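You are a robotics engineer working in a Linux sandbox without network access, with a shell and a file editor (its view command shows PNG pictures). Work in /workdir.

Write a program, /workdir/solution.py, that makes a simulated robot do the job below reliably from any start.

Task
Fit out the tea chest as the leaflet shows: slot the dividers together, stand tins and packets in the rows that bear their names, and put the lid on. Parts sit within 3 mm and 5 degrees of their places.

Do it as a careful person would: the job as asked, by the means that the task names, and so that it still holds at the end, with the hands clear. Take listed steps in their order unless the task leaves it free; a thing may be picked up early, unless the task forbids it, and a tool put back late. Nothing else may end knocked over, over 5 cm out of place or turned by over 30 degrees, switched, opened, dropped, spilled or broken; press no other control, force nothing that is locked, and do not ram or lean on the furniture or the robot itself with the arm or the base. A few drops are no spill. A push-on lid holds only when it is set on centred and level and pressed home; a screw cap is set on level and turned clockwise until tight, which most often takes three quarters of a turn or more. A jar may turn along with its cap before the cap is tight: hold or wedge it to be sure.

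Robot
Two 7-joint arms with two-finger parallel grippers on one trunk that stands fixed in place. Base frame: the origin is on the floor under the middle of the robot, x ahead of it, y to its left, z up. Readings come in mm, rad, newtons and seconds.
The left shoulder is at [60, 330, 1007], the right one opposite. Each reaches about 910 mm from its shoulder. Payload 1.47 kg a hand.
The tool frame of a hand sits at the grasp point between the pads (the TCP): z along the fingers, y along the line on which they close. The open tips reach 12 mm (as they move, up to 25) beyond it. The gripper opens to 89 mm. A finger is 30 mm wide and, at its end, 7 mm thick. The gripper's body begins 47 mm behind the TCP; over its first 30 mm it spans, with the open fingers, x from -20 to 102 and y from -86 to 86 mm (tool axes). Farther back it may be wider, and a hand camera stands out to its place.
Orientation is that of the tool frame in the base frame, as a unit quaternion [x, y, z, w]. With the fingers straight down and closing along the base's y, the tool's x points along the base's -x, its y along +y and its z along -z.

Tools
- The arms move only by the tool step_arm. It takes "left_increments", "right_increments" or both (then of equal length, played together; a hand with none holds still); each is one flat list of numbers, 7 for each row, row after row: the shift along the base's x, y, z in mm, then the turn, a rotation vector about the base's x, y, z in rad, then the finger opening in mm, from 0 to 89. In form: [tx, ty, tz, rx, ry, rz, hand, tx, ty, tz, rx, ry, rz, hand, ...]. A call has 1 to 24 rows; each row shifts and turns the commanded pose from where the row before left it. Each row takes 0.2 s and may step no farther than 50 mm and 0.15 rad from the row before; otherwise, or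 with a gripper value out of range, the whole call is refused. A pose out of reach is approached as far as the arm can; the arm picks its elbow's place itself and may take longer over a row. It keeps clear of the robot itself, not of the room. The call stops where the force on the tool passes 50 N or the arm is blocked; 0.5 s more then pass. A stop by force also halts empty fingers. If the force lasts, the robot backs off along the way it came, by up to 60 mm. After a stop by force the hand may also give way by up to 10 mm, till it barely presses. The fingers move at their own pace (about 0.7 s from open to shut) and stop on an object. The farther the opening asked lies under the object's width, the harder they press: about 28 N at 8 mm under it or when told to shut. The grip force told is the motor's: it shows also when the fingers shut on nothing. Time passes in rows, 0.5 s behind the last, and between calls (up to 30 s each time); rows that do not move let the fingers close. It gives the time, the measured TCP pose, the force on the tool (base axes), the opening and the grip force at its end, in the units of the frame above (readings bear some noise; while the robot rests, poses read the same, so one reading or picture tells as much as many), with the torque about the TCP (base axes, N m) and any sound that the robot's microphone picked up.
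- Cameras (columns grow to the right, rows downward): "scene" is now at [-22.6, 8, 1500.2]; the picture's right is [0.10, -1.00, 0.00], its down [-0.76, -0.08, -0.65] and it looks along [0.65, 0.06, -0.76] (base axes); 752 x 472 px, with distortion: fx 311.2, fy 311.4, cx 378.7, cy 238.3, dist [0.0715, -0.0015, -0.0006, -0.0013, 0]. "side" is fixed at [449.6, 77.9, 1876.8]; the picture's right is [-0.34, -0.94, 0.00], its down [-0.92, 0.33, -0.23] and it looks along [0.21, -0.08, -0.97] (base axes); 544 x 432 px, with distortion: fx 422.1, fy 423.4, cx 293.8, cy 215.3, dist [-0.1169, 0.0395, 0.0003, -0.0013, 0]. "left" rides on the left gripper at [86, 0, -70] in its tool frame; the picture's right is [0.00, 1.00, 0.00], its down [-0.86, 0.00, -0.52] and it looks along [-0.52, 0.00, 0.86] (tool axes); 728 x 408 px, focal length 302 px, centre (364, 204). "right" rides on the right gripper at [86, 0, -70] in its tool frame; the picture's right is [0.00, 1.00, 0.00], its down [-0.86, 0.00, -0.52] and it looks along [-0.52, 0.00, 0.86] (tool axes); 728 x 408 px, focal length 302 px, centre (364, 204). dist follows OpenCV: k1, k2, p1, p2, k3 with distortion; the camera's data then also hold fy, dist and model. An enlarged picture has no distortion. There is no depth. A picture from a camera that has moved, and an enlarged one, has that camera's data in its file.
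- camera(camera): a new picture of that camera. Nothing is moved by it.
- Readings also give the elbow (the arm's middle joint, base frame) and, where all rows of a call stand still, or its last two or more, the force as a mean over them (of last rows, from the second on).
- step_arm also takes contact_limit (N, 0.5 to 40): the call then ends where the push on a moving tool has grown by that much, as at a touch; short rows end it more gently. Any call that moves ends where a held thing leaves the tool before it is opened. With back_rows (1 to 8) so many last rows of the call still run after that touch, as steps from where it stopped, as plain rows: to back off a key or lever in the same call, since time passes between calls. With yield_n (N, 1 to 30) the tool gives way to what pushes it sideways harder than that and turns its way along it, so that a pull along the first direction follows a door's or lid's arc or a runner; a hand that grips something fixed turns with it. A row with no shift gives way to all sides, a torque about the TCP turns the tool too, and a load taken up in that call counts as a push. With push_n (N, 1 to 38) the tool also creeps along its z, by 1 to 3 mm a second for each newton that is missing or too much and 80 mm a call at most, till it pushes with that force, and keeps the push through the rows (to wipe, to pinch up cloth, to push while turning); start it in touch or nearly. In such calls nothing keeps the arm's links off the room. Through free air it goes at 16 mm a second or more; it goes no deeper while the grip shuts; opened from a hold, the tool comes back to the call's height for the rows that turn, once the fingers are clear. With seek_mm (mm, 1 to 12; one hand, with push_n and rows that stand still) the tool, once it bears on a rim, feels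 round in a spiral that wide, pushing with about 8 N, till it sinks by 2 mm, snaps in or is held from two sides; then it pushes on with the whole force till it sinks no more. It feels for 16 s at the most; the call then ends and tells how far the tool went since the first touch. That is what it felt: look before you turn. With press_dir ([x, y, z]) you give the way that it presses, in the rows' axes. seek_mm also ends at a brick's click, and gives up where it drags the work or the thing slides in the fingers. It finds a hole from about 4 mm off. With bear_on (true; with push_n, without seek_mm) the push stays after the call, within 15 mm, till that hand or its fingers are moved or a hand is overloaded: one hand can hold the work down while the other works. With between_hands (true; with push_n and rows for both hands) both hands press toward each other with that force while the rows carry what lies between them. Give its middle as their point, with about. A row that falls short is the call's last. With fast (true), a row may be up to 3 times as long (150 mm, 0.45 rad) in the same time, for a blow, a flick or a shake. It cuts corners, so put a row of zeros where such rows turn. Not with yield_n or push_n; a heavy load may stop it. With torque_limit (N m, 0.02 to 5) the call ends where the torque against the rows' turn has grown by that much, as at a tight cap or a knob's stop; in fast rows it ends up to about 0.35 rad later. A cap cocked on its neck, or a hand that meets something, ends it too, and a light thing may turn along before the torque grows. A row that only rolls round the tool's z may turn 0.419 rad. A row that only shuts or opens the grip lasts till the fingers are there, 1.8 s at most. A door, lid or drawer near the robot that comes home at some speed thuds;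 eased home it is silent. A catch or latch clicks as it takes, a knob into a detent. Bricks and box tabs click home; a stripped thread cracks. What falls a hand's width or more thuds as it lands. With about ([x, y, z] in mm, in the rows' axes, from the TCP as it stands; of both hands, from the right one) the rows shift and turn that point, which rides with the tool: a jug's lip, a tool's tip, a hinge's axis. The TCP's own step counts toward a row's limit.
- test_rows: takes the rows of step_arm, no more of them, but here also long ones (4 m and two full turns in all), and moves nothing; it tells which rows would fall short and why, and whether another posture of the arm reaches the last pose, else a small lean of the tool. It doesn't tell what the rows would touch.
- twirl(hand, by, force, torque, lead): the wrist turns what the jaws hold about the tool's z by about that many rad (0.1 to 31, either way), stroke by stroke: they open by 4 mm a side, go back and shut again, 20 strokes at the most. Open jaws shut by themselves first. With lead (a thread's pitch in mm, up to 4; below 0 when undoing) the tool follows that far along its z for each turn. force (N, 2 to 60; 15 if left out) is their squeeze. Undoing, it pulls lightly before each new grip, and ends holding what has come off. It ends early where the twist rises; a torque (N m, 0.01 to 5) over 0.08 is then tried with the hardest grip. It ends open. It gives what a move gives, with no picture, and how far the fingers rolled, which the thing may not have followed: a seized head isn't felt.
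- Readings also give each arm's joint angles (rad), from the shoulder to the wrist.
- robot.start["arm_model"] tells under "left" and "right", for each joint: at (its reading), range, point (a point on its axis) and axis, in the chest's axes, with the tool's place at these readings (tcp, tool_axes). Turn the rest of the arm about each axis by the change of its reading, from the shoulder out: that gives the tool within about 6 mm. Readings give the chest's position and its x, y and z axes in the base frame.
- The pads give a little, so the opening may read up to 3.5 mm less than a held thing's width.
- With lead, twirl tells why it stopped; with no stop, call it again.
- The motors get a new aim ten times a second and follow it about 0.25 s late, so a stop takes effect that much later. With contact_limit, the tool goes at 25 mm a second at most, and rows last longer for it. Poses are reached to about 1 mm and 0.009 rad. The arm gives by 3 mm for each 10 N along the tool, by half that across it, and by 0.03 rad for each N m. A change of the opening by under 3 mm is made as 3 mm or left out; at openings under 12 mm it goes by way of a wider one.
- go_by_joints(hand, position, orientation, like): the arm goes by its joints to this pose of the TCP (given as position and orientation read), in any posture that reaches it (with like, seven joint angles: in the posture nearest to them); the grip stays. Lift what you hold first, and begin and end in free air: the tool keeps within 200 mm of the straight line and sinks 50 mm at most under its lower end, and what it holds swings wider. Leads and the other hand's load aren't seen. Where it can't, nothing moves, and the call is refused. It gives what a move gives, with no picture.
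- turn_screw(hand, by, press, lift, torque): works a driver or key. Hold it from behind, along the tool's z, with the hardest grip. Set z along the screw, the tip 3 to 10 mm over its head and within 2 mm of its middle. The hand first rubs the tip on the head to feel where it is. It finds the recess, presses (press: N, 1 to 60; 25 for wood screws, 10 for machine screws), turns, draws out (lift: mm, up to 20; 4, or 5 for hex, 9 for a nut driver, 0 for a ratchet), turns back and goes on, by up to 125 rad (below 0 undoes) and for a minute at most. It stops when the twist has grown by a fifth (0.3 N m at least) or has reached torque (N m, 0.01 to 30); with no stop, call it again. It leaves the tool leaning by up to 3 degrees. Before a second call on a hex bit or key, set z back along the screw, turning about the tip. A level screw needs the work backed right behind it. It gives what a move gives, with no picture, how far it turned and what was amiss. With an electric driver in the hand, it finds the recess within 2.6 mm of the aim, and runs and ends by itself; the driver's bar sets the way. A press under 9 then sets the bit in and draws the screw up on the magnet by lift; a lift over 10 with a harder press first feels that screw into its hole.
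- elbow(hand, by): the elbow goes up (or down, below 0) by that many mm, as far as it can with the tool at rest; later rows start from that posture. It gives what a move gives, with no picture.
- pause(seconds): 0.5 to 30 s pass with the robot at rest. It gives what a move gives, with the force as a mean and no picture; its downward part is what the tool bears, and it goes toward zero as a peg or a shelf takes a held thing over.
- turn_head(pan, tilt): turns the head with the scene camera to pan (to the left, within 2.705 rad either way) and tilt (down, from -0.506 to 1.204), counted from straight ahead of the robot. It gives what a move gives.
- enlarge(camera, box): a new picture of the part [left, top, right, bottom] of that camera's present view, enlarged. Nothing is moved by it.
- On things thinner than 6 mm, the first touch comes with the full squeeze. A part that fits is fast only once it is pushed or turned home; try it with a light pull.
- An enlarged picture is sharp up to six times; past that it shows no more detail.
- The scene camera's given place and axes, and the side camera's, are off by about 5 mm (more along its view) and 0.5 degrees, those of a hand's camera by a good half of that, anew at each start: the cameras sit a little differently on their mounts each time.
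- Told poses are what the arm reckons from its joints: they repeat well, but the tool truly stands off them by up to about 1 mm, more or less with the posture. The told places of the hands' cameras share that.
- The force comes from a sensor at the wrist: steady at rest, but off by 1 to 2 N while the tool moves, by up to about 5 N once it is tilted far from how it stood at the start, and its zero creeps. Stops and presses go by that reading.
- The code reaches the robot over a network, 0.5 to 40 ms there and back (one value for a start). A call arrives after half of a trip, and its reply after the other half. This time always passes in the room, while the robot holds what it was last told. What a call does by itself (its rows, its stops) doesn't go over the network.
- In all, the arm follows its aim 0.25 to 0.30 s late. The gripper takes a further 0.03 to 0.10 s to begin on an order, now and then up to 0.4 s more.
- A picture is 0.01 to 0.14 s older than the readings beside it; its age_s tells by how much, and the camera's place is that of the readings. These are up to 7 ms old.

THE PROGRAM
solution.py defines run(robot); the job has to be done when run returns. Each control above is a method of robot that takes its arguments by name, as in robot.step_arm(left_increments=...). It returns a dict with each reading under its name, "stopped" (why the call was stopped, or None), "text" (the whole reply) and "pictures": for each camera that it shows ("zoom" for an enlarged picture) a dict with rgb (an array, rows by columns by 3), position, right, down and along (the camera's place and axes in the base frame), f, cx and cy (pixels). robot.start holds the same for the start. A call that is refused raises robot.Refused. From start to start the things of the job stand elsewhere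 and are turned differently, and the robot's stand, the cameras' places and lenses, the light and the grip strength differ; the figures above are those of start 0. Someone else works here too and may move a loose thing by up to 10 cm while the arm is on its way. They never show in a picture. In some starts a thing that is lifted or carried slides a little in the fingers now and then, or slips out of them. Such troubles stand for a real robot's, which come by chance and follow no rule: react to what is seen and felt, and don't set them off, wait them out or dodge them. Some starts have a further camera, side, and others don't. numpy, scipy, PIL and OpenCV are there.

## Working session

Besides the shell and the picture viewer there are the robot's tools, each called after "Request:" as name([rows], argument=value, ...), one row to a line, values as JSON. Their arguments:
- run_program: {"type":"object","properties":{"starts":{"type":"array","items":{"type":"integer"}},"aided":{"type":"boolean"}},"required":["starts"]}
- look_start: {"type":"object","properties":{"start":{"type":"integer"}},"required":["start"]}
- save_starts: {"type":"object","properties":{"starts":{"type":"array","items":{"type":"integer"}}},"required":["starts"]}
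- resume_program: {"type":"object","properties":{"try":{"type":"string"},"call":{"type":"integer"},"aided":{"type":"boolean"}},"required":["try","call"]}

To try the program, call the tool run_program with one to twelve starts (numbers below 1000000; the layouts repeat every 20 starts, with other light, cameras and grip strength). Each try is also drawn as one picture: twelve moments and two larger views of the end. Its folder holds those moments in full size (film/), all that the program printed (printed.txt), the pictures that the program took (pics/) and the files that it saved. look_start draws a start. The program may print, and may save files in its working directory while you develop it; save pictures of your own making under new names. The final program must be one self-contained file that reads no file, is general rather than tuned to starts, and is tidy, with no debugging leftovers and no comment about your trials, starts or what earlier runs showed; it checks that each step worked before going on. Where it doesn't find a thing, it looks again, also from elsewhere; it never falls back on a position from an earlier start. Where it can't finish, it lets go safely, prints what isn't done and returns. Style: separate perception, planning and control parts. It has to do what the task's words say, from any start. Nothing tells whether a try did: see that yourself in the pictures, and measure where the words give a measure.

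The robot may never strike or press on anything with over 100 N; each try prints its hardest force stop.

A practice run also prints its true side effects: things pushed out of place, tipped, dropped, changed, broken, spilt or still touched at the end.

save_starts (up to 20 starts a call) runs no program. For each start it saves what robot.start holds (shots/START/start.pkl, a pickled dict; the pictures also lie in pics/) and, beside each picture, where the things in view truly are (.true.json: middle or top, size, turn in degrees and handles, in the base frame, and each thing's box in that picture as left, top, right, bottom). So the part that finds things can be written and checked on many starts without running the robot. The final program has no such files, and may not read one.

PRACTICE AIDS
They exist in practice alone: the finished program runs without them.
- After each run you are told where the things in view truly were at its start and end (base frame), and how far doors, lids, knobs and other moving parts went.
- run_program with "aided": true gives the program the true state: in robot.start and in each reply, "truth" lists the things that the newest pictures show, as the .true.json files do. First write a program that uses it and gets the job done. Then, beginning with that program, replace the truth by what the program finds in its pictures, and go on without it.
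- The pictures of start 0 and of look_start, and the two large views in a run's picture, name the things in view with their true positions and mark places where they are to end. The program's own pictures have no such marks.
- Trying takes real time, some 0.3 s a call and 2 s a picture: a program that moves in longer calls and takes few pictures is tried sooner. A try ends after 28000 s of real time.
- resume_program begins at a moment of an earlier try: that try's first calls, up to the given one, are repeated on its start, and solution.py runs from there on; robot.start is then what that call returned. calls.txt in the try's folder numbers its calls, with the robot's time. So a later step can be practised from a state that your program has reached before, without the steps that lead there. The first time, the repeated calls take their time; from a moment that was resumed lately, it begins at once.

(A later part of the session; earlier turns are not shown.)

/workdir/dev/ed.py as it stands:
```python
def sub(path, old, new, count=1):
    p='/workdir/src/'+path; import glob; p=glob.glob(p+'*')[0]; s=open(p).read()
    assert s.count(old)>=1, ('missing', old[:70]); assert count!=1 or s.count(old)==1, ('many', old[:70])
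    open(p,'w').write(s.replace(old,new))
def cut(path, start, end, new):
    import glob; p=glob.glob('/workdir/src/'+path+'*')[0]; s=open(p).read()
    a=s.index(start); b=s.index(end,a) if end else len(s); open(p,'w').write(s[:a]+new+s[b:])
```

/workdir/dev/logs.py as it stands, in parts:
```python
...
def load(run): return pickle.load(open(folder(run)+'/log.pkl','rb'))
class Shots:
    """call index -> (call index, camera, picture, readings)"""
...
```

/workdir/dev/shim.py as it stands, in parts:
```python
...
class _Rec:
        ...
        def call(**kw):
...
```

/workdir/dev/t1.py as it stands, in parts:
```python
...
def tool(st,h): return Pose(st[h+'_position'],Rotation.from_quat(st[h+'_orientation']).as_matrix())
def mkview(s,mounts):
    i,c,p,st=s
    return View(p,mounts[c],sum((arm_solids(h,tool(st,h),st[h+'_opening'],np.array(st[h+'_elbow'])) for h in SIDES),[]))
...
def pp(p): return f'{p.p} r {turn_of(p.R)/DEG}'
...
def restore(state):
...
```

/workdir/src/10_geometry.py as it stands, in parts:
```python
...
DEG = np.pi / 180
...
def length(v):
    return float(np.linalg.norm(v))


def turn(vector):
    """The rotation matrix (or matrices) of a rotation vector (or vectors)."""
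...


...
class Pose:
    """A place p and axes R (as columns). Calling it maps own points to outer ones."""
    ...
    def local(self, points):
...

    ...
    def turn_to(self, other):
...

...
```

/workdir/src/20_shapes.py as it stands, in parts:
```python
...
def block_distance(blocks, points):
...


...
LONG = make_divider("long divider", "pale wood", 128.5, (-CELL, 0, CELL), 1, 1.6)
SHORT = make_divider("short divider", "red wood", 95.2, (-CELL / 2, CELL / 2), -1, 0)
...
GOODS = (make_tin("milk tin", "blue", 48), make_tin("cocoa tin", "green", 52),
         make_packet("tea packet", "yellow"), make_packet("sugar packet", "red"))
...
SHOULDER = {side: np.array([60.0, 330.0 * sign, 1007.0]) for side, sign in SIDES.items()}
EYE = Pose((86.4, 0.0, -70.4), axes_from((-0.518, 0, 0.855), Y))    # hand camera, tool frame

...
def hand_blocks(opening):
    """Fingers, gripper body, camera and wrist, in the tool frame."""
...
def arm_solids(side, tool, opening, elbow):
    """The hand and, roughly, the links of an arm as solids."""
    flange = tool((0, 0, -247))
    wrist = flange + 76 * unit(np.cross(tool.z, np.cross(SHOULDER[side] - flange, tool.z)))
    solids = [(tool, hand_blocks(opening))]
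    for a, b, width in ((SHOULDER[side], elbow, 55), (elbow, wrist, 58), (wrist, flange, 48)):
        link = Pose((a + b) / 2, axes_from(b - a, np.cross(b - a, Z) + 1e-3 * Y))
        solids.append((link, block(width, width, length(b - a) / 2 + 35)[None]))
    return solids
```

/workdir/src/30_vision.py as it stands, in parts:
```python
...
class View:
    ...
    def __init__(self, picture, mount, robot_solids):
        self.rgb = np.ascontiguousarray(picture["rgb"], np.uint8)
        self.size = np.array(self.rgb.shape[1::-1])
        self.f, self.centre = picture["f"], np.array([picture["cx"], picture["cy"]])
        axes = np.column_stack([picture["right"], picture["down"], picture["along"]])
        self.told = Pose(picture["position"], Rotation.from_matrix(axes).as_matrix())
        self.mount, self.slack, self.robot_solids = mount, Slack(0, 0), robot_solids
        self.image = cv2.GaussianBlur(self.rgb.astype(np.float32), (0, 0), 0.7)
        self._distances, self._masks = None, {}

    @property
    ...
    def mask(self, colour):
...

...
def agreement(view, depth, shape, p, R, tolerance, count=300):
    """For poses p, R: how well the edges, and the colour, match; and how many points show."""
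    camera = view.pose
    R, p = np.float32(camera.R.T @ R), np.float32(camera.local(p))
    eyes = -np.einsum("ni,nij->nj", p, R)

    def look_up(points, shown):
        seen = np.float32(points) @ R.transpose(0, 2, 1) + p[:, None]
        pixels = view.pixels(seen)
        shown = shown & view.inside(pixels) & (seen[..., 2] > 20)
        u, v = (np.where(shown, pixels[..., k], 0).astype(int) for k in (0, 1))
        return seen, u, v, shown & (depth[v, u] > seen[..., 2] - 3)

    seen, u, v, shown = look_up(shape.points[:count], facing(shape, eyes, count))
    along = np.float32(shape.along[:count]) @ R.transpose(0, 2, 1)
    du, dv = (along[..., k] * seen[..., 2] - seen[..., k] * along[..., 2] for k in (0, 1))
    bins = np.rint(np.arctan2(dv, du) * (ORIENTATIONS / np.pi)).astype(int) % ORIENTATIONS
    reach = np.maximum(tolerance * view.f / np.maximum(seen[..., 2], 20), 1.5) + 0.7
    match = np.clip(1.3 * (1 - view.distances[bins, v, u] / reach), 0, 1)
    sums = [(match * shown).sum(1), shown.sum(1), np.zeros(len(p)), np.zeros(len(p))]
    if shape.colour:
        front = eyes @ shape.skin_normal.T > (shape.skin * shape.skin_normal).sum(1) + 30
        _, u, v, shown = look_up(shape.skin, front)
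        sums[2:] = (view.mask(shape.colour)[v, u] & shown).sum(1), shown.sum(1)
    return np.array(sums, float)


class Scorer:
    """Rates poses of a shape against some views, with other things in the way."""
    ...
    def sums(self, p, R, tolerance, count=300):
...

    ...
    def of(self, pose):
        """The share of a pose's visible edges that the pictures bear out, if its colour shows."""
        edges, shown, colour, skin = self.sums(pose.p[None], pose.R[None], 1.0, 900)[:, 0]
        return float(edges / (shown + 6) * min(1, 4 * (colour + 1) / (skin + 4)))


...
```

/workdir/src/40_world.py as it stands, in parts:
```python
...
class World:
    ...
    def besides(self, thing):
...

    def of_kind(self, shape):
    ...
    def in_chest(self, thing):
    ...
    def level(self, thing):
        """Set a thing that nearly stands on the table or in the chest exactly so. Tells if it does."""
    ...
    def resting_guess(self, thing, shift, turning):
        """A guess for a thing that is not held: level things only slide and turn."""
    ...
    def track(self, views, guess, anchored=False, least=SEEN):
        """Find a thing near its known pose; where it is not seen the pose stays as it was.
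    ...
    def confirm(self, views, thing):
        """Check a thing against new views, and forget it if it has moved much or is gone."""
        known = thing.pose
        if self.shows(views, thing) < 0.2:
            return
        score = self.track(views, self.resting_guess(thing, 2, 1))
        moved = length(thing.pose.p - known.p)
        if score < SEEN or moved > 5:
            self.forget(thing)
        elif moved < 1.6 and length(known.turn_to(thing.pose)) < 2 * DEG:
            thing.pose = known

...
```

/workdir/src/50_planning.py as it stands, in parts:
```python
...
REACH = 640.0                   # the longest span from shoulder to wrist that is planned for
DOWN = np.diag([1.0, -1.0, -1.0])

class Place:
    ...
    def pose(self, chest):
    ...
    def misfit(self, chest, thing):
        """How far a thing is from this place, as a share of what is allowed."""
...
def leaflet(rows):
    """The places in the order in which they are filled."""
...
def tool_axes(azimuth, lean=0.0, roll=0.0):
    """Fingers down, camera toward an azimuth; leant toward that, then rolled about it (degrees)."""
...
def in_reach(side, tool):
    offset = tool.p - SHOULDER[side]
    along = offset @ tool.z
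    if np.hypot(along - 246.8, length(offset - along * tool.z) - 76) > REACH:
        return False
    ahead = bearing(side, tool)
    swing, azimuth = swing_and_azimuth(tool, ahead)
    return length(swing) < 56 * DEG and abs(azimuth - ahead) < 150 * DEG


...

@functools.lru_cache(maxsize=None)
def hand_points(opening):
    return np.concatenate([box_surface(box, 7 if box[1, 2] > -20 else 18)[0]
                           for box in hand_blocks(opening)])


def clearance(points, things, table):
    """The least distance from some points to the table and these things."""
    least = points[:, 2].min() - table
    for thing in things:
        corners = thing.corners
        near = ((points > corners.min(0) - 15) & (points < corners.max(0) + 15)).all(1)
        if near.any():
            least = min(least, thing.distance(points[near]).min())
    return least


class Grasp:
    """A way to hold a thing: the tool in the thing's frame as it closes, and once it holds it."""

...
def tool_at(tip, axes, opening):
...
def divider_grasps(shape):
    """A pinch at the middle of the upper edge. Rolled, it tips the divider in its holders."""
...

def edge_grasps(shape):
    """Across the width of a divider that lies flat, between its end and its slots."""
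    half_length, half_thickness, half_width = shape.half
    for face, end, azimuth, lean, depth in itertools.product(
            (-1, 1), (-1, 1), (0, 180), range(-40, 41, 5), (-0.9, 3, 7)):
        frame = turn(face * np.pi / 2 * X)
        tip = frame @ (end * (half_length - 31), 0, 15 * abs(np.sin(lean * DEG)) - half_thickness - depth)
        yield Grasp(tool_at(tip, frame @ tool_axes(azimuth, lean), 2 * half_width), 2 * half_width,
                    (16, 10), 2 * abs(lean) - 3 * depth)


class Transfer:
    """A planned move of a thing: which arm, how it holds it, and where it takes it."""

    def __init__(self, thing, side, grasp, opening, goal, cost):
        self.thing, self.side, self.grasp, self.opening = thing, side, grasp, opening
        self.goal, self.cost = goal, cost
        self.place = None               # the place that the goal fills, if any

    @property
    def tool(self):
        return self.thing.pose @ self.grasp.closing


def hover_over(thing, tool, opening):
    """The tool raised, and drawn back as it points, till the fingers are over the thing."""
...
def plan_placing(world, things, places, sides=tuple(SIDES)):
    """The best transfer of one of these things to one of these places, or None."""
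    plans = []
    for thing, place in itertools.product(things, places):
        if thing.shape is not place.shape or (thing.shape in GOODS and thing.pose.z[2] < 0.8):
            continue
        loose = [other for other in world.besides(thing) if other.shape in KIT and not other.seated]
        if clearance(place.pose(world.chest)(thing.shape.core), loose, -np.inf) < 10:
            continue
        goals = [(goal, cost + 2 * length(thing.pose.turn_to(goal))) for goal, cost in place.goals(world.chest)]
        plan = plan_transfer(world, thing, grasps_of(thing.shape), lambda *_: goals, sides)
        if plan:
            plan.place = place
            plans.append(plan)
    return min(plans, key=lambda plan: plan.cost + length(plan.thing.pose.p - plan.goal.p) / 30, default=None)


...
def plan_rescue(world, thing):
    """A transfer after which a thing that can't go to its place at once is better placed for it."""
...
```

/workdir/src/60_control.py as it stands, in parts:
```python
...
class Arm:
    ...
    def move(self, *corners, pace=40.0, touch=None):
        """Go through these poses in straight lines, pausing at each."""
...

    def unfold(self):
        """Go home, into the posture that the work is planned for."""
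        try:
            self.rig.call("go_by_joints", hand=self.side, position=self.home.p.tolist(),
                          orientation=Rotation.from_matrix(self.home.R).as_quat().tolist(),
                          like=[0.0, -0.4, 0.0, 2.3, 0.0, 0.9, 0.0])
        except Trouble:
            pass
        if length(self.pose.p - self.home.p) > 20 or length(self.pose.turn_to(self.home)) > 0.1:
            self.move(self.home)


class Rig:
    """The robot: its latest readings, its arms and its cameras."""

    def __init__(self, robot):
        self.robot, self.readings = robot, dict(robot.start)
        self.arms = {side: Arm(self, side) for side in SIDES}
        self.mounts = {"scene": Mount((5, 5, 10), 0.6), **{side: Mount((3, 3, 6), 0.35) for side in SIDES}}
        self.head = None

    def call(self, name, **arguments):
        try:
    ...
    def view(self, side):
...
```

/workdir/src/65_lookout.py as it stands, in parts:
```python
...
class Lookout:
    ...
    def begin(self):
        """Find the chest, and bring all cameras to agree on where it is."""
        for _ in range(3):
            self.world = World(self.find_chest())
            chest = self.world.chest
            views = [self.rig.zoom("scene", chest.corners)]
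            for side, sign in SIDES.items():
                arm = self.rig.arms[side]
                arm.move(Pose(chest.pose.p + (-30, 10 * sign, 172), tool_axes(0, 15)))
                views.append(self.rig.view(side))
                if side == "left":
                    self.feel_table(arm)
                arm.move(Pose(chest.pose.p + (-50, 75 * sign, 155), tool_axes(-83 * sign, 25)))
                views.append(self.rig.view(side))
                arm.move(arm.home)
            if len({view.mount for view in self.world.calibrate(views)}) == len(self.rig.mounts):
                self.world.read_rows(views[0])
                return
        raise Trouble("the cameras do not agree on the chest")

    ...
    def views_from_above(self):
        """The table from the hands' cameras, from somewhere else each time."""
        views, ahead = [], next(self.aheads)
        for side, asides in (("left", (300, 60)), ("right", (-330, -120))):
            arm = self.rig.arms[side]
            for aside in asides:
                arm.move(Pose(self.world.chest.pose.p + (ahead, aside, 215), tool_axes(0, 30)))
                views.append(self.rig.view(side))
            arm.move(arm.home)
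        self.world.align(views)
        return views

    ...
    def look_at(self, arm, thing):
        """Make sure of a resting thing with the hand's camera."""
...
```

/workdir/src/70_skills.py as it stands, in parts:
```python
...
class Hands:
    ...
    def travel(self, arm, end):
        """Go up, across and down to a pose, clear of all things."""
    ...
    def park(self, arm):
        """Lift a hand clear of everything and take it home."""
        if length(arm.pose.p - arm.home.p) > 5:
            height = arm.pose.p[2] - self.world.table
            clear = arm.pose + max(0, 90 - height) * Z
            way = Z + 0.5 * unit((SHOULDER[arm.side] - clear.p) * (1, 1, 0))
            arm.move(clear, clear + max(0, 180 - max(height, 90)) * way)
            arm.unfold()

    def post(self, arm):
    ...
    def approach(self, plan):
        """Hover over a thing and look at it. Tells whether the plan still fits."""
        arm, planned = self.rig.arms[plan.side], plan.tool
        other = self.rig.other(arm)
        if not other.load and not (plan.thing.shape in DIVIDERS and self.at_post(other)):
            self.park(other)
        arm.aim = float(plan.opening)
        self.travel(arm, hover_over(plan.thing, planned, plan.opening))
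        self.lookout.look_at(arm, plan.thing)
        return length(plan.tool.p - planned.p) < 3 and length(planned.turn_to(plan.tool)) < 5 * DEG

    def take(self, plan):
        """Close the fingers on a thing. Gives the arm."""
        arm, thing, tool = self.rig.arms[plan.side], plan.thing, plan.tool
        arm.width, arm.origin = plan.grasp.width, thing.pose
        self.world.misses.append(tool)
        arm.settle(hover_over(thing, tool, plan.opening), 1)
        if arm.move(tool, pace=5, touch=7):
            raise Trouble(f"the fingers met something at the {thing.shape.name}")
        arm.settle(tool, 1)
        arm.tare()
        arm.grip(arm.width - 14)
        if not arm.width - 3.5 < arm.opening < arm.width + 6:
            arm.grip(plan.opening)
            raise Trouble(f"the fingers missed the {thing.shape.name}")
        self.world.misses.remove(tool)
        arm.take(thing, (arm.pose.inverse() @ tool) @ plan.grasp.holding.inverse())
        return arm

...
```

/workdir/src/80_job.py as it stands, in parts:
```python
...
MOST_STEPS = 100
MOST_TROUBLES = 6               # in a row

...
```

View /workdir/v/a.png

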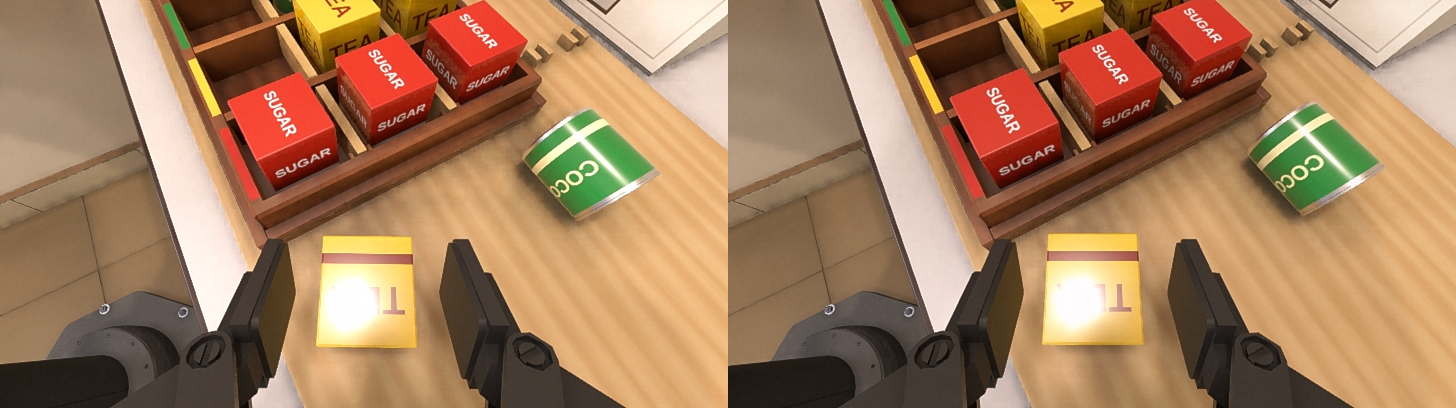

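```bash
cd /workdir; python3 - <<'E'
import sys; sys.path.insert(0,'dev')
from logs import *
import glob
for f in sorted(glob.glob('runs/01[45]*')):
    run=f.split('/')[-1]; L=load(run); out=[]
    for i,(n,k,r) in enumerate(L):
        if n=='step_arm' and isinstance(r,dict):
            h=[x for x in k if 'incr' in x][0].split('_')[0]; q=r[h+'_joint angles']
            if abs(r[h+'_elbow'][1])>470 or abs(q[0])>1.3: out.append((i,h[0],[round(x) for x in r[h+'_position']],round(r[h+'_elbow'][1]),round(q[0],1),round(q[5],1)))
    keep=[o for j,o in enumerate(out) if j==0 or o[0]-out[j-1][0]>3]
    print(run,len(out),keep[:7])
L=load('015_start115')
for i in list(range(1,22))+list(range(305,319)):
    n,k,r=L[i]
    if n in('step_arm','go_by_joints'):
        h=k.get('hand') or [x for x in k if 'incr' in x][0].split('_')[0]
        print(i,n,h,r[h+'_position'],r[h+'_joint angles'],r[h+'_elbow'])
m=L[0][2]['arm_model']['left']; print(m['range'])
E
```

```text
014_start111 14 [(290, 'l', [436, 391, 993], 533, 1.0, 1.3), (394, 'r', [590, -146, 783], -87, 1.4, 0.7), (404, 'r', [761, -163, 808], -381, 2.8, 0.5)]
014_start112 3 [(376, 'l', [579, -161, 797], 85, 1.3, 0.4), (415, 'r', [430, -420, 999], -196, 2.1, 1.1)]
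014_start113 0 []
015_start111 0 []
015_start114 33 [(426, 'l', [431, 420, 1000], 223, 2.2, 1.1), (516, 'l', [704, 341, 943], 400, 2.5, 0.4), (580, 'r', [586, -167, 815], -478, -0.8, -0.7), (617, 'l', [765, 351, 835], 439, 2.6, 1.1), (628, 'l', [667, 39, 855], 323, 3.0, 1.1), (632, 'l', [666, 39, 850], 323, 3.0, 1.1), (650, 'l', [644, 52, 908], 343, 2.9, 1.2)]
015_start115 14 [(438, 'l', [660, 100, 941], 161, 1.3, 0.5), (489, 'l', [703, 341, 942], 408, 2.4, 0.5), (543, 'r', [595, -169, 804], -530, -1.0, -0.1), (550, 'l', [599, 341, 942], 429, 1.6, 0.4), (569, 'l', [660, 340, 942], 485, 1.9, 0.6)]
015_start116 32 [(491, 'l', [430, 419, 999], 213, 2.2, 1.1), (523, 'l', [599, 342, 943], 324, 1.9, 0.3), (590, 'l', [659, 343, 943], 376, 2.4, 0.4), (625, 'l', [763, 354, 835], 413, 2.7, 1.0), (635, 'l', [666, 41, 854], 323, 3.0, 1.1), (639, 'l', [667, 40, 850], 323, 3.0, 1.1), (660, 'l', [644, 52, 907], 341, 2.9, 1.2)]
1 go_by_joints left [429.7, 420.4, 1000.1] [-0.044, -0.464, -0.194, 2.428, -0.054, 0.998, -0.201] [-24.9, 335.9, 1292.0]
2 go_by_joints right [430.2, -420.0, 999.3] [-0.023, -0.463, -0.209, 2.426, -0.066, 1.002, -0.185] [-25.0, -339.1, 1291.9]
7 step_arm left [636.7, 57.9, 894.0] [0.33, 0.48, 0.168, 1.684, -0.284, 0.77, 0.656] [229.0, 262.9, 1242.9]
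9 step_arm left [666.2, 46.6, 774.4] [0.312, 0.922, 0.194, 1.241, -0.185, 0.993, 0.532] [308.9, 239.0, 1143.0]
10 step_arm left [666.3, 46.1, 759.4] [0.316, 0.946, 0.188, 1.243, -0.188, 0.963, 0.536] [312.1, 237.9, 1136.9]
11 step_arm left [666.4, 46.0, 759.4] [0.314, 0.946, 0.188, 1.243, -0.187, 0.963, 0.534] [312.1, 237.9, 1136.9]
12 step_arm left [636.9, 57.3, 893.0] [0.344, 0.482, 0.15, 1.684, -0.269, 0.766, 0.646] [228.7, 261.0, 1241.9]
13 step_arm left [616.9, 122.2, 874.8] [-0.384, 0.518, 0.712, 1.862, 0.119, 0.71, -1.3] [239.0, 366.0, 1241.8]
15 step_arm left [429.2, 419.5, 999.7] [-0.78, -0.506, 0.447, 2.417, 0.321, 1.047, -0.504] [4.2, 242.8, 1286.0]
16 step_arm right [637.4, 35.8, 894.7] [0.464, 0.653, 0.19, 1.408, -0.337, 0.899, 0.792] [251.0, -223.1, 1208.0]
18 step_arm right [616.7, -26.8, 874.0] [-0.255, 0.66, 0.787, 1.735, -0.105, 0.689, -1.014] [271.0, -346.9, 1216.1]
20 step_arm right [428.2, -420.8, 1000.4] [-0.873, -0.538, 0.52, 2.421, 0.375, 1.058, -0.559] [8.9, -227.9, 1282.0]
308 step_arm left [660.1, 340.0, 941.4] [0.084, 0.18, -0.101, 2.114, 0.08, 0.332, -0.077] [164.0, 326.9, 1286.1]
310 step_arm left [659.3, 100.8, 941.7] [0.529, 0.318, -0.141, 1.901, -0.36, 0.463, 0.686] [186.1, 265.2, 1269.1]
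312 step_arm left [430.7, 418.9, 999.8] [0.223, -0.499, -0.417, 2.424, -0.201, 1.014, -0.075] [-31.1, 373.0, 1287.1]
313 step_arm right [659.9, -289.7, 942.3] [0.124, 0.18, -0.056, 2.11, -0.08, 0.333, 0.145] [164.0, -320.1, 1285.9]
315 step_arm right [659.5, -80.4, 941.2] [0.501, 0.346, -0.079, 1.85, -0.398, 0.499, 0.749] [192.1, -262.1, 1264.8]
317 step_arm right [429.1, -420.2, 1000.4] [0.138, -0.492, -0.353, 2.429, -0.148, 1.005, -0.124] [-31.8, -361.1, 1289.0]
[[-3.05433, 3.05433], [-2.02458, 2.05949], [-3.05433, 3.05433], [-0.05236, 3.15905], [-3.05433, 3.05433], [-1.65806, 3.10669], [-3.05433, 3.05433]]
```

```bash
cd /workdir; python3 - <<'E'
import sys; sys.path.insert(0,'dev')
from ed import *
sub('30', '''        sums[2:] = (view.mask(shape.colour)[v, u] & shown).sum(1), shown.sum(1)
''', '''        coloured = view.mask(shape.colour)[v, u] & shown
        sums[2:] = coloured.sum(1), (coloured | shown & ~view.glare[v, u]).sum(1)
''')
sub('30', '''        self._distances, self._masks = None, {}
''', '''        self.glare = np.sort(self.rgb, axis=2)[..., 1] > 225        # too bright to show a colour
        self._distances, self._masks = None, {}
''')
sub('40', '''        elif moved < 1.6 and length(known.turn_to(thing.pose)) < 2 * DEG:
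''', '''        elif not self.level(thing) or (moved < 1.6 and length(known.turn_to(thing.pose)) < 2 * DEG):
''')
sub('50', '''    if np.hypot(along - 246.8, length(offset - along * tool.z) - 76) > REACH:
        return False
''', '''    span = np.hypot(along - FLANGE, length(offset - along * tool.z) - 76)
    if span > REACH or abs(tool.p[1] - FLANGE * tool.z[1]) > ELBOW_ROOM:
        return False
''')
sub('50', '''DOWN = np.diag''', '''ELBOW_ROOM = 470.0              # how far to either side a wrist may go
DOWN = np.diag''')
sub('20', '''EYE = Pose''', '''FLANGE = 247.0                  # how far behind the TCP the wrist begins
EYE = Pose''')
sub('20', "flange = tool((0, 0, -247))", "flange = tool((0, 0, -FLANGE))")
cut('60', '    def unfold', '\n\nclass Rig', '''    def swing(self, pose):
        """Go through free air by the joints, into a posture with the elbow up."""
        try:
            self.rig.call("go_by_joints", hand=self.side, position=pose.p.tolist(),
                          orientation=Rotation.from_matrix(pose.R).as_quat().tolist(),
                          like=[0.0, -0.4, 0.0, 2.3, 0.0, 0.9, 0.0])
        except Trouble:
            pass
        self.lead = np.zeros(3)
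        if length(self.pose.p - pose.p) > 20 or length(self.pose.turn_to(pose)) > 0.1:
            self.move(pose)
''')
sub('65', '''                views.append(self.rig.view(side))
                arm.move(arm.home)
''', '''                views.append(self.rig.view(side))
                arm.move(arm.home)
                arm.swing(arm.home)
''')
sub('65', '''                arm.move(Pose(self.world.chest.pose.p + (ahead, aside, 215), tool_axes(0, 30)))
                views.append(self.rig.view(side))
            arm.move(arm.home)
''', '''                arm.swing(Pose(self.world.chest.pose.p + (ahead, aside, 215), tool_axes(0, 30)))
                views.append(self.rig.view(side))
            arm.swing(arm.home)
''')
sub('70', "            arm.unfold()\n", "            arm.swing(arm.home)\n")
sub('80', "            arm.unfold()\n", "            arm.swing(arm.home)\n")
sub('80', "MOST_TROUBLES = 6 ", "MOST_TROUBLES = 10")
sub('70', '''        self.travel(arm, hover_over(plan.thing, planned, plan.opening))
        self.lookout.look_at(arm, plan.thing)
''', '''        self.world.misses.append(planned)
        self.travel(arm, hover_over(plan.thing, planned, plan.opening))
        self.lookout.look_at(arm, plan.thing)
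        self.world.misses.pop()
''')
sub('70', "        self.world.misses.remove(tool)\n", "        self.world.misses.pop()\n")
E
./mk; cat > dev/t18.py <<'E'
exec(open('/workdir/dev/t1.py').read())
S=Shots('015_start115')
for c in (544,563):
    W,m=restore(S.log[c][2]['state']); v=mkview(S[c],m)
    t=[t for t in W.of_kind(GOODS[2]) if not W.in_chest(t)][0]
    print(W.track([v],W.resting_guess(t,2,3)),pp(t.pose),Scorer([v],t.shape,W.besides(t)).sums(t.pose.p[None],t.pose.R[None],1.)[:,0])
# share of glare in pictures of several starts
for run in ['015_start111','015_start114','015_start115','015_start116','012_start105','012_start102','012_start3']:
    S=Shots(run); print(run,[round(float((np.sort(S[c][2]['rgb'],axis=2)[...,1]>225).mean()),2) for c in sorted(S.at)[::9]])
E
python3 dev/t18.py
```

```text
2165 solution.py
0.2901381350111687 [ 600.69 -158.83  749.59] r [ 90.61  52.19 -89.93] [82.17 93.    0.    8.  ]
0.22172260284423828 [ 601.28 -158.97  748.92] r [ 46.62 -81.03  47.37] [64.34 85.    1.   12.  ]
015_start111 [0.0, 0.0, 0.0, 0.0, 0.0, 0.01, 0.09, 0.02, 0.0, 0.0, 0.0, 0.01, 0.0, 0.0, 0.0, 0.0]
015_start114 [0.0, 0.0, 0.05, 0.0, 0.03, 0.02, 0.0, 0.01, 0.02, 0.08, 0.03, 0.0, 0.02, 0.0, 0.05, 0.05, 0.0, 0.04]
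015_start115 [0.0, 0.0, 0.0, 0.0, 0.01, 0.04, 0.0, 0.0, 0.0, 0.01, 0.02, 0.0, 0.0, 0.01, 0.03, 0.0, 0.0, 0.03, 0.0, 0.06]
015_start116 [0.01, 0.0, 0.05, 0.01, 0.03, 0.06, 0.0, 0.05, 0.0, 0.1, 0.09, 0.07, 0.08, 0.15, 0.0, 0.04, 0.0, 0.16, 0.0]
012_start105 [0.0, 0.0, 0.0, 0.0, 0.0]
012_start102 [0.0, 0.0, 0.0, 0.0, 0.01, 0.02, 0.0, 0.0, 0.0, 0.0, 0.0]
012_start3 [0.0, 0.0, 0.0, 0.0, 0.01, 0.03, 0.0, 0.0, 0.0, 0.02, 0.0]
```

```bash
cd /workdir; python3 - <<'E'
exec(open('/workdir/dev/t1.py').read())
S=Shots('015_start115'); im=S[544][2]['rgb']; print(im[245:345:20,325:410:20].reshape(5,-1))
for run in ['015_start111','015_start114','015_start115','015_start116','012_start105','012_start102','012_start3']:
    S=Shots(run); print(run,[round(float((S[c][2]['rgb'].max(2)>248).mean()),2) for c in sorted(S.at)[::9]])
E
```

```text
[[255 230 106 255 229 115 254 225 110 255 218  95 255 217  82]
 [255 243 151 255 248 175 255 246 169 255 230 136 255 214 112]
 [254 254 194 255 255 255 255 255 252 255 236 164 254 210 108]
 [255 255 234 255 255 254 255 255 255 255 244 183 254 210 117]
 [255 255 202 255 255 255 255 255 220 255 214 141 251 200 101]]
015_start111 [0.0, 0.0, 0.01, 0.01, 0.0, 0.01, 0.04, 0.02, 0.0, 0.0, 0.0, 0.01, 0.0, 0.0, 0.0, 0.0]
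015_start114 [0.0, 0.01, 0.09, 0.03, 0.02, 0.04, 0.01, 0.02, 0.03, 0.14, 0.06, 0.0, 0.02, 0.0, 0.08, 0.18, 0.0, 0.07]
015_start115 [0.0, 0.0, 0.01, 0.0, 0.0, 0.06, 0.02, 0.0, 0.0, 0.02, 0.03, 0.0, 0.03, 0.0, 0.15, 0.0, 0.0, 0.04, 0.01, 0.09]
015_start116 [0.0, 0.02, 0.17, 0.04, 0.03, 0.08, 0.01, 0.14, 0.03, 0.17, 0.12, 0.29, 0.1, 0.19, 0.0, 0.09, 0.03, 0.1, 0.0]
012_start105 [0.0, 0.0, 0.02, 0.0, 0.0]
012_start102 [0.0, 0.01, 0.0, 0.01, 0.0, 0.02, 0.01, 0.0, 0.0, 0.02, 0.0]
012_start3 [0.0, 0.0, 0.01, 0.0, 0.0, 0.05, 0.0, 0.0, 0.0, 0.01, 0.0]
```

```bash
cd /workdir; python3 - <<'E'
import sys; sys.path.insert(0,'dev')
from ed import *
sub('30', "np.sort(self.rgb, axis=2)[..., 1] > 225        # too", "self.rgb.max(2) > 248      # too")
E
./mk; python3 dev/t18.py | head -2; cat > dev/t19.py <<'E'
exec(open('/workdir/dev/t1.py').read())
S=Shots('015_start115'); rnd=np.random.default_rng(1)
for shape,c,boxes in ((LONG,30,[((800,870),(20,60),0),((640,760),(20,60),34)]),(SHORT,110,[((570,640),(200,360),0),((640,700),(-30,150),36)])):
  for (xr,yr,h) in boxes:
    for k in range(6):
        W,m=restore(S.log[c][2]['state']); places=[p for p in leaflet(GOODS) if p.shape is shape and not any(p.misfit(W.chest,t)<1 for t in W.of_kind(shape))]
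        loose=[t for t in W.of_kind(shape) if not W.in_chest(t)]; t=loose[0]; t.held=False
        for _ in range(200):
            yaw=90+rnd.normal()*15 if (shape is LONG or h==0) else rnd.uniform(0,180)
            t.pose=Pose((rnd.uniform(*xr),rnd.uniform(*yr),W.table+h+3),turn(yaw*DEG*Z)@turn(rnd.choice([-1,1])*np.pi/2*X))
            if clearance(t.pose(shape.points),W.besides(t),-1e9)>-0.6: break
        else: print('no room'); continue
        t0=time.process_time(); p0=plan_placing(W,[t],places); p=plan_rescue(W,t)
        s=f'{shape.name[:5]} {t.pose.p.round()} yaw {yaw:.0f} up {t.pose.y[2]:.0f} direct {bool(p0)} '
        if p:
            s+=f'{p.side} cost {p.cost:.0f} op {p.opening} z {p.tool.z.round(2)} x {p.grasp.closing.p.round()}'
            t.pose=p.goal; t.held=True; q=plan_placing(W,[t],places,['left' if p.side=='right' else 'right'])
            g=p.goal@p.grasp.holding
            s+=f' giver z {g.z.round(2)} x {g.x.round(1)}'
            if q:
                d=block_distance(hand_blocks(44),g.local(q.tool(hand_points(22)))).min()
                s+=f' taker cost {q.cost:.0f} z {q.tool.z.round(2)} x {q.tool.x.round(1)} gap {d:.0f}'
            else: s+=' NO TAKER'
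        else: s+='NONE'
        print(s,f'{time.process_time()-t0:.1f}s')
E
python3 dev/t19.py
```

```text
2165 solution.py
0.49737966001914635 [ 600.69 -158.83  749.59] r [ 90.61  52.19 -89.93] [82.17 93.    0.    2.  ]
0.44344520568847656 [ 601.28 -158.97  748.92] r [ 46.62 -81.03  47.37] [64.34 85.    1.    6.  ]
long  [822.  48. 730.] yaw 90 up -1 direct False NONE 0.7s
long  [829.  47. 730.] yaw 90 up -1 direct False NONE 0.5s
long  [825.  46. 730.] yaw 93 up 1 direct False NONE 0.0s
long  [816.  42. 730.] yaw 91 up -1 direct False NONE 0.7s
long  [805.  59. 730.] yaw 90 up 1 direct False NONE 0.0s
long  [813.  47. 730.] yaw 86 up 1 direct False NONE 0.0s
long  [659.  58. 764.] yaw 72 up 1 direct False left cost -13 op 44 z [ 0.  0. -1.] x [-98.  15.   0.] giver z [ 0.   -0.71 -0.71] x [1. 0. 0.] taker cost 25 z [ 0.26  0.68 -0.68] x [ 1.  -0.2  0.2] gap 21 0.3s
long  [657.  49. 764.] yaw 91 up -1 direct True left cost -16 op 44 z [ 0.  0. -1.] x [-98. -15.   0.] giver z [-0.   -0.71 -0.71] x [ 1. -0. -0.] taker cost 25 z [ 0.26  0.68 -0.68] x [ 1.  -0.2  0.2] gap 46 0.4s
long  [656.  22. 764.] yaw 85 up -1 direct True left cost -14 op 44 z [ 0.  0. -1.] x [ 98. -15.   0.] giver z [-0.   -0.71 -0.71] x [ 1. -0. -0.] taker cost 25 z [ 0.26  0.68 -0.68] x [ 1.  -0.2  0.2] gap 21 0.4s
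long  [704.  38. 764.] yaw 71 up -1 direct True left cost 6 op 44 z [-0.06 -0.16 -0.98] x [-93. -17.   0.] giver z [ 0.17 -0.7  -0.7 ] x [1.  0.1 0.1] taker cost 25 z [ 0.26  0.68 -0.68] x [ 1.  -0.2  0.2] gap 43 0.3s
long  [754.  52. 764.] yaw 79 up -1 direct True right cost 37 op 38 z [ 0.05  0.25 -0.97] x [-104.  -18.    0.] giver z [ 0.26  0.68 -0.68] x [ 1.  -0.2  0.2] taker cost 5 z [ 0.26 -0.68 -0.68] x [1.  0.2 0.2] gap 35 0.2s
long  [753.  21. 764.] yaw 60 up 1 direct False right cost 32 op 44 z [ 0.  0. -1.] x [-98.  23.   0.] giver z [ 0.    0.71 -0.71] x [ 1. -0.  0.] taker cost 5 z [ 0.26 -0.68 -0.68] x [1.  0.2 0.2] gap 50 0.2s
no room
no room
short [633. 282. 730.] yaw 89 up -1 direct False NONE 1.1s
no room
no room
no room
short [673. -29. 766.] yaw 170 up 1 direct False right cost 6 op 44 z [ 0.  0. -1.] x [64. 15.  0.] giver z [ 0.    0.71 -0.71] x [ 1. -0.  0.] NO TAKER 0.1s
short [688.  75. 766.] yaw 97 up -1 direct False left cost -16 op 44 z [ 0.  0. -1.] x [-64. -15.   0.] giver z [-0.   -0.71 -0.71] x [ 1. -0. -0.] NO TAKER 0.2s
short [677. 128. 766.] yaw 36 up -1 direct False left cost 10 op 44 z [-0.07 -0.05 -1.  ] x [ 66. -20.   0.] giver z [ 0.09 -0.7  -0.7 ] x [1.  0.1 0.1] NO TAKER 0.2s
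short [672. -19. 766.] yaw 152 up 1 direct False left cost 30 op 44 z [ 0.  0. -1.] x [64. 23.  0.] giver z [ 0.3  -0.64 -0.71] x [-0.9 -0.4 -0. ] NO TAKER 0.2s
short [643.  20. 766.] yaw 175 up 1 direct False right cost 27 op 44 z [-0.09  0.01 -1.  ] x [62. 20.  0.] giver z [-0.09  0.7  -0.7 ] x [ 1.   0.1 -0.1] NO TAKER 0.2s
short [653. 127. 766.] yaw 147 up 1 direct False left cost 24 op 44 z [ 0.  0. -1.] x [-64.  23.   0.] giver z [ 0.   -0.71 -0.71] x [-1.  0. -0.] NO TAKER 0.1s
```

```bash
cd /workdir; python3 - <<'E'
import sys; sys.path.insert(0,'dev')
from ed import *
sub('30', "min(1, 4 * (colour + 1) / (skin + 4))", "min(1, 4 * (colour + 3) / (skin + 12))")
sub('50', "(thing.shape in GOODS and thing.pose.z[2] < 0.8)", "thing.pose.z[2] < (0.8 if thing.shape in GOODS else 0.55)")
cut('50', 'def edge_grasps', 'class Transfer', '''@functools.lru_cache(maxsize=None)
def edge_grasps(shape):
    """Across the width of a divider that lies flat, with room for the other hand at its middle."""
    half_length, half_thickness, half_width = shape.half
    pinches = np.concatenate([grasp.holding(hand_points(22)) for grasp in divider_grasps(shape) if grasp.cost < 1])
    grasps = []
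    for x, face, azimuth, lean in itertools.product((-110, -85, -52, 52, 85, 110), (-1, 1), (0, 180), range(-40, 41, 8)):
        frame = turn(face * np.pi / 2 * X)
        for roll, depth in itertools.product((0, -8, 8, -16, 16, -24, 24), (-0.9, 3, 7, 11)):
            axes = tool_axes(azimuth, lean, roll)
            corner, side = 15 * np.sign(axes[2, 0].round(3)) * axes[:, 0], half_width * abs(axes[2, 1])
            tool = tool_at(frame @ (corner + (x, 0, side - half_thickness - depth)), frame @ axes, 2 * half_width)
            if abs(x) < half_length - 8 and 2 * side < depth + 3:
                grasps.append(Grasp(tool, 2 * half_width, (16, 10), 2 * abs(lean) + 3 * abs(roll) - 3 * depth))
    near = pinches[pinches[:, 2] < 110]
    return [grasp for grasp in grasps if block_distance(hand_blocks(44), grasp.closing.local(near)).min() > 4]


''')
E
./mk; sed -i 's/SHORT,110,/SHORT,128,/' dev/t19.py; ./nt 015_start115 100 135 | grep -E "PLAN|FILLED"; python3 dev/t19.py
```

```text
2172 solution.py
[118] FILLED long divider misfit 0.34
[118] PLAN short divider [593.5 345.2 741. ] yaw -89.7 up [0. 0.] left cost 7 w 6.0 op 22 toolz [-0.1 25.9 -96.6] -> place [668.6 -26.3 748.9] yaw -179.8 up [0. 0.] cpu 35
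long  [822.  48. 730.] yaw 90 up -1 direct False NONE 11.5s
long  [829.  47. 730.] yaw 90 up -1 direct False NONE 0.4s
long  [825.  46. 730.] yaw 93 up 1 direct False NONE 0.1s
long  [816.  42. 730.] yaw 91 up -1 direct False NONE 0.6s
long  [805.  59. 730.] yaw 90 up 1 direct False NONE 0.2s
long  [813.  47. 730.] yaw 86 up 1 direct False NONE 0.2s
long  [659.  58. 764.] yaw 72 up 1 direct False left cost -26 op 44 z [ 0.  0. -1.] x [85. 11.  0.] giver z [ 0.   -0.71 -0.71] x [1. 0. 0.] taker cost 25 z [ 0.26  0.68 -0.68] x [ 1.  -0.2  0.2] gap 42 1.2s
long  [657.  49. 764.] yaw 91 up -1 direct False left cost -28 op 44 z [ 0.  0. -1.] x [-85. -11.   0.] giver z [-0.   -0.71 -0.71] x [ 1. -0. -0.] taker cost 25 z [ 0.26  0.68 -0.68] x [ 1.  -0.2  0.2] gap 42 0.8s
long  [656.  22. 764.] yaw 85 up -1 direct False left cost -27 op 44 z [ 0.  0. -1.] x [-85. -11.   0.] giver z [-0.   -0.71 -0.71] x [ 1. -0. -0.] taker cost 25 z [ 0.26  0.68 -0.68] x [ 1.  -0.2  0.2] gap 42 0.9s
long  [704.  38. 764.] yaw 71 up -1 direct False left cost -9 op 38 z [-0.05 -0.13 -0.99] x [ 74. -13.   0.] giver z [ 0.14 -0.7  -0.7 ] x [1.  0.1 0.1] taker cost 25 z [ 0.26  0.68 -0.68] x [ 1.  -0.2  0.2] gap 18 0.7s
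long  [754.  52. 764.] yaw 79 up -1 direct False left cost -2 op 44 z [ 0.14 -0.03 -0.99] x [ 85. -13.   3.] giver z [-0.  -0.6 -0.8] x [ 1. -0. -0.] taker cost 25 z [ 0.26  0.68 -0.68] x [ 1.  -0.2  0.2] gap 6 0.4s
long  [753.  21. 764.] yaw 60 up 1 direct False right cost -4 op 44 z [ 0.  0. -1.] x [-85.  11.   0.] giver z [ 0.    0.71 -0.71] x [ 1. -0.  0.] taker cost 5 z [ 0.26 -0.68 -0.68] x [1.  0.2 0.2] gap 42 0.5s
short [604. 287. 730.] yaw 94 up 1 direct False NONE 10.0s
short [593. 287. 730.] yaw 101 up 1 direct False left cost 44 op 44 z [-0.05  0.27 -0.96] x [-77.  26.   0.] giver z [ 0.28 -0.68 -0.68] x [1.  0.2 0.2] taker cost 23 z [ 0.26  0.68 -0.68] x [ 1.  -0.2  0.2] gap 22 1.4s
short [597. 285. 730.] yaw 88 up 1 direct False left cost 27 op 44 z [ 0.01  0.14 -0.99] x [-74.  25.   0.] giver z [ 0.14 -0.7  -0.7 ] x [1.  0.1 0.1] taker cost 23 z [ 0.26  0.68 -0.68] x [ 1.  -0.2  0.2] gap 20 1.0s
short [595. 289. 730.] yaw 103 up 1 direct False NONE 2.0s
short [586. 353. 730.] yaw 87 up -1 direct False NONE 2.0s
short [594. 330. 730.] yaw 90 up -1 direct False NONE 2.2s
short [690.  52. 766.] yaw 83 up -1 direct False left cost -26 op 44 z [ 0.  0. -1.] x [ 85. -11.   0.] giver z [-0.   -0.71 -0.71] x [ 1. -0. -0.] taker cost 23 z [ 0.26  0.68 -0.68] x [ 1.  -0.2  0.2] gap 18 0.5s
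short [646.  21. 766.] yaw 108 up 1 direct False left cost 11 op 44 z [ 0.  0. -1.] x [85. 23.  0.] giver z [ 0.   -0.71 -0.71] x [1. 0. 0.] taker cost 23 z [ 0.26  0.68 -0.68] x [ 1.  -0.2  0.2] gap 47 0.8s
short [662.  63. 766.] yaw 118 up 1 direct False left cost -9 op 44 z [ 0.07 -0.12 -0.99] x [74. 13.  0.] giver z [-0.14 -0.7  -0.7 ] x [ 1.  -0.1 -0.1] taker cost 23 z [ 0.26  0.68 -0.68] x [ 1.  -0.2  0.2] gap 41 0.6s
short [687. 119. 766.] yaw 139 up 1 direct False left cost 31 op 44 z [ 0.  0. -1.] x [85. 23.  0.] giver z [ 0.3  -0.64 -0.71] x [-0.9 -0.4 -0. ] taker cost 23 z [-0.05  0.73 -0.68] x [1.  0.2 0.2] gap 36 0.5s
short [678.  65. 766.] yaw 43 up -1 direct False left cost 10 op 44 z [ 0.  0. -1.] x [-85. -23.   0.] giver z [-0.   -0.71 -0.71] x [ 1. -0. -0.] taker cost 23 z [ 0.26  0.68 -0.68] x [ 1.  -0.2  0.2] gap 47 0.6s
short [653.  27. 766.] yaw 102 up -1 direct False left cost -27 op 44 z [ 0.  0. -1.] x [ 85. -11.   0.] giver z [-0.   -0.71 -0.71] x [ 1. -0. -0.] taker cost 23 z [ 0.26  0.68 -0.68] x [ 1.  -0.2  0.2] gap 18 0.6s
```

```bash
cd /workdir; ls; wc -l src/*.py; cat mk mkd; cat dev/e6.py
```

```text
dev
ev
mk
mkd
nt
pics
rs
runs
shots
solution.py
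src
src_bak1
start0
v
   12 src/00_head.py
   84 src/10_geometry.py
  244 src/20_shapes.py
  323 src/30_vision.py
  413 src/40_world.py
  327 src/50_planning.py
  185 src/60_control.py
  141 src/65_lookout.py
  218 src/70_skills.py
  146 src/80_job.py
 2093 total
#!/bin/bash
cd /workdir; if [ "$1" = final ]; then cat src/*.py > solution.py; else cat src/*.py dev/shim.py > solution.py; fi; python3 -c "import solution" && wc -l solution.py
#!/bin/bash
# mkd goods divider lid latest_row : build with induced drops
cd /workdir; ./mk; sed "s/PG/$1/; s/PD/$2/; s/PL/$3/; s/LATE/$4/" dev/e6.py >> solution.py; python3 -c "import solution"

# ---- experiment: let things go in mid carry ----
_CHANCE = dict(goods=PG, divider=PD, lid=PL); _rnd = []; _drops = {}
_travel = Hands.travel
def _dropping_travel(self, arm, end):
    if not _rnd: _rnd.append(np.random.default_rng(int(abs(self.rig.mounts['scene'].value[0]) * 1e4)))
    rnd = _rnd[0]; t = arm.load
    kind = t and ('goods' if t.shape in GOODS else 'divider' if t.shape in DIVIDERS else 'lid')
    if t and _drops.get(kind, 0) < dict(goods=5, divider=3, lid=2)[kind] and length(end.p - arm.pose.p) > 120 and rnd.random() < _CHANCE[kind]:
        _drops[kind] = _drops.get(kind, 0) + 1
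        send = arm.send
        def cut(steps, touch=None):
            del arm.send
            k = min(int(rnd.uniform(4, max(5, min(len(steps), LATE)))), len(steps) - 1, 21)
            rows = [float(v) for i, s in enumerate(steps[:k + 2]) for v in (*s, arm.aim if i < k else arm.width + 14)]
            self.rig.call('step_arm', **{arm.side + '_increments': rows}); arm.aim = arm.width + 14.
            arm.forget_load(); _P('DROPPED', t.shape.name, 'row', k, 'of', len(steps), arm.pose.p)
            raise Trouble('dropped on purpose')
        arm.send = cut
    _travel(self, arm, end)
Hands.travel = _dropping_travel
```

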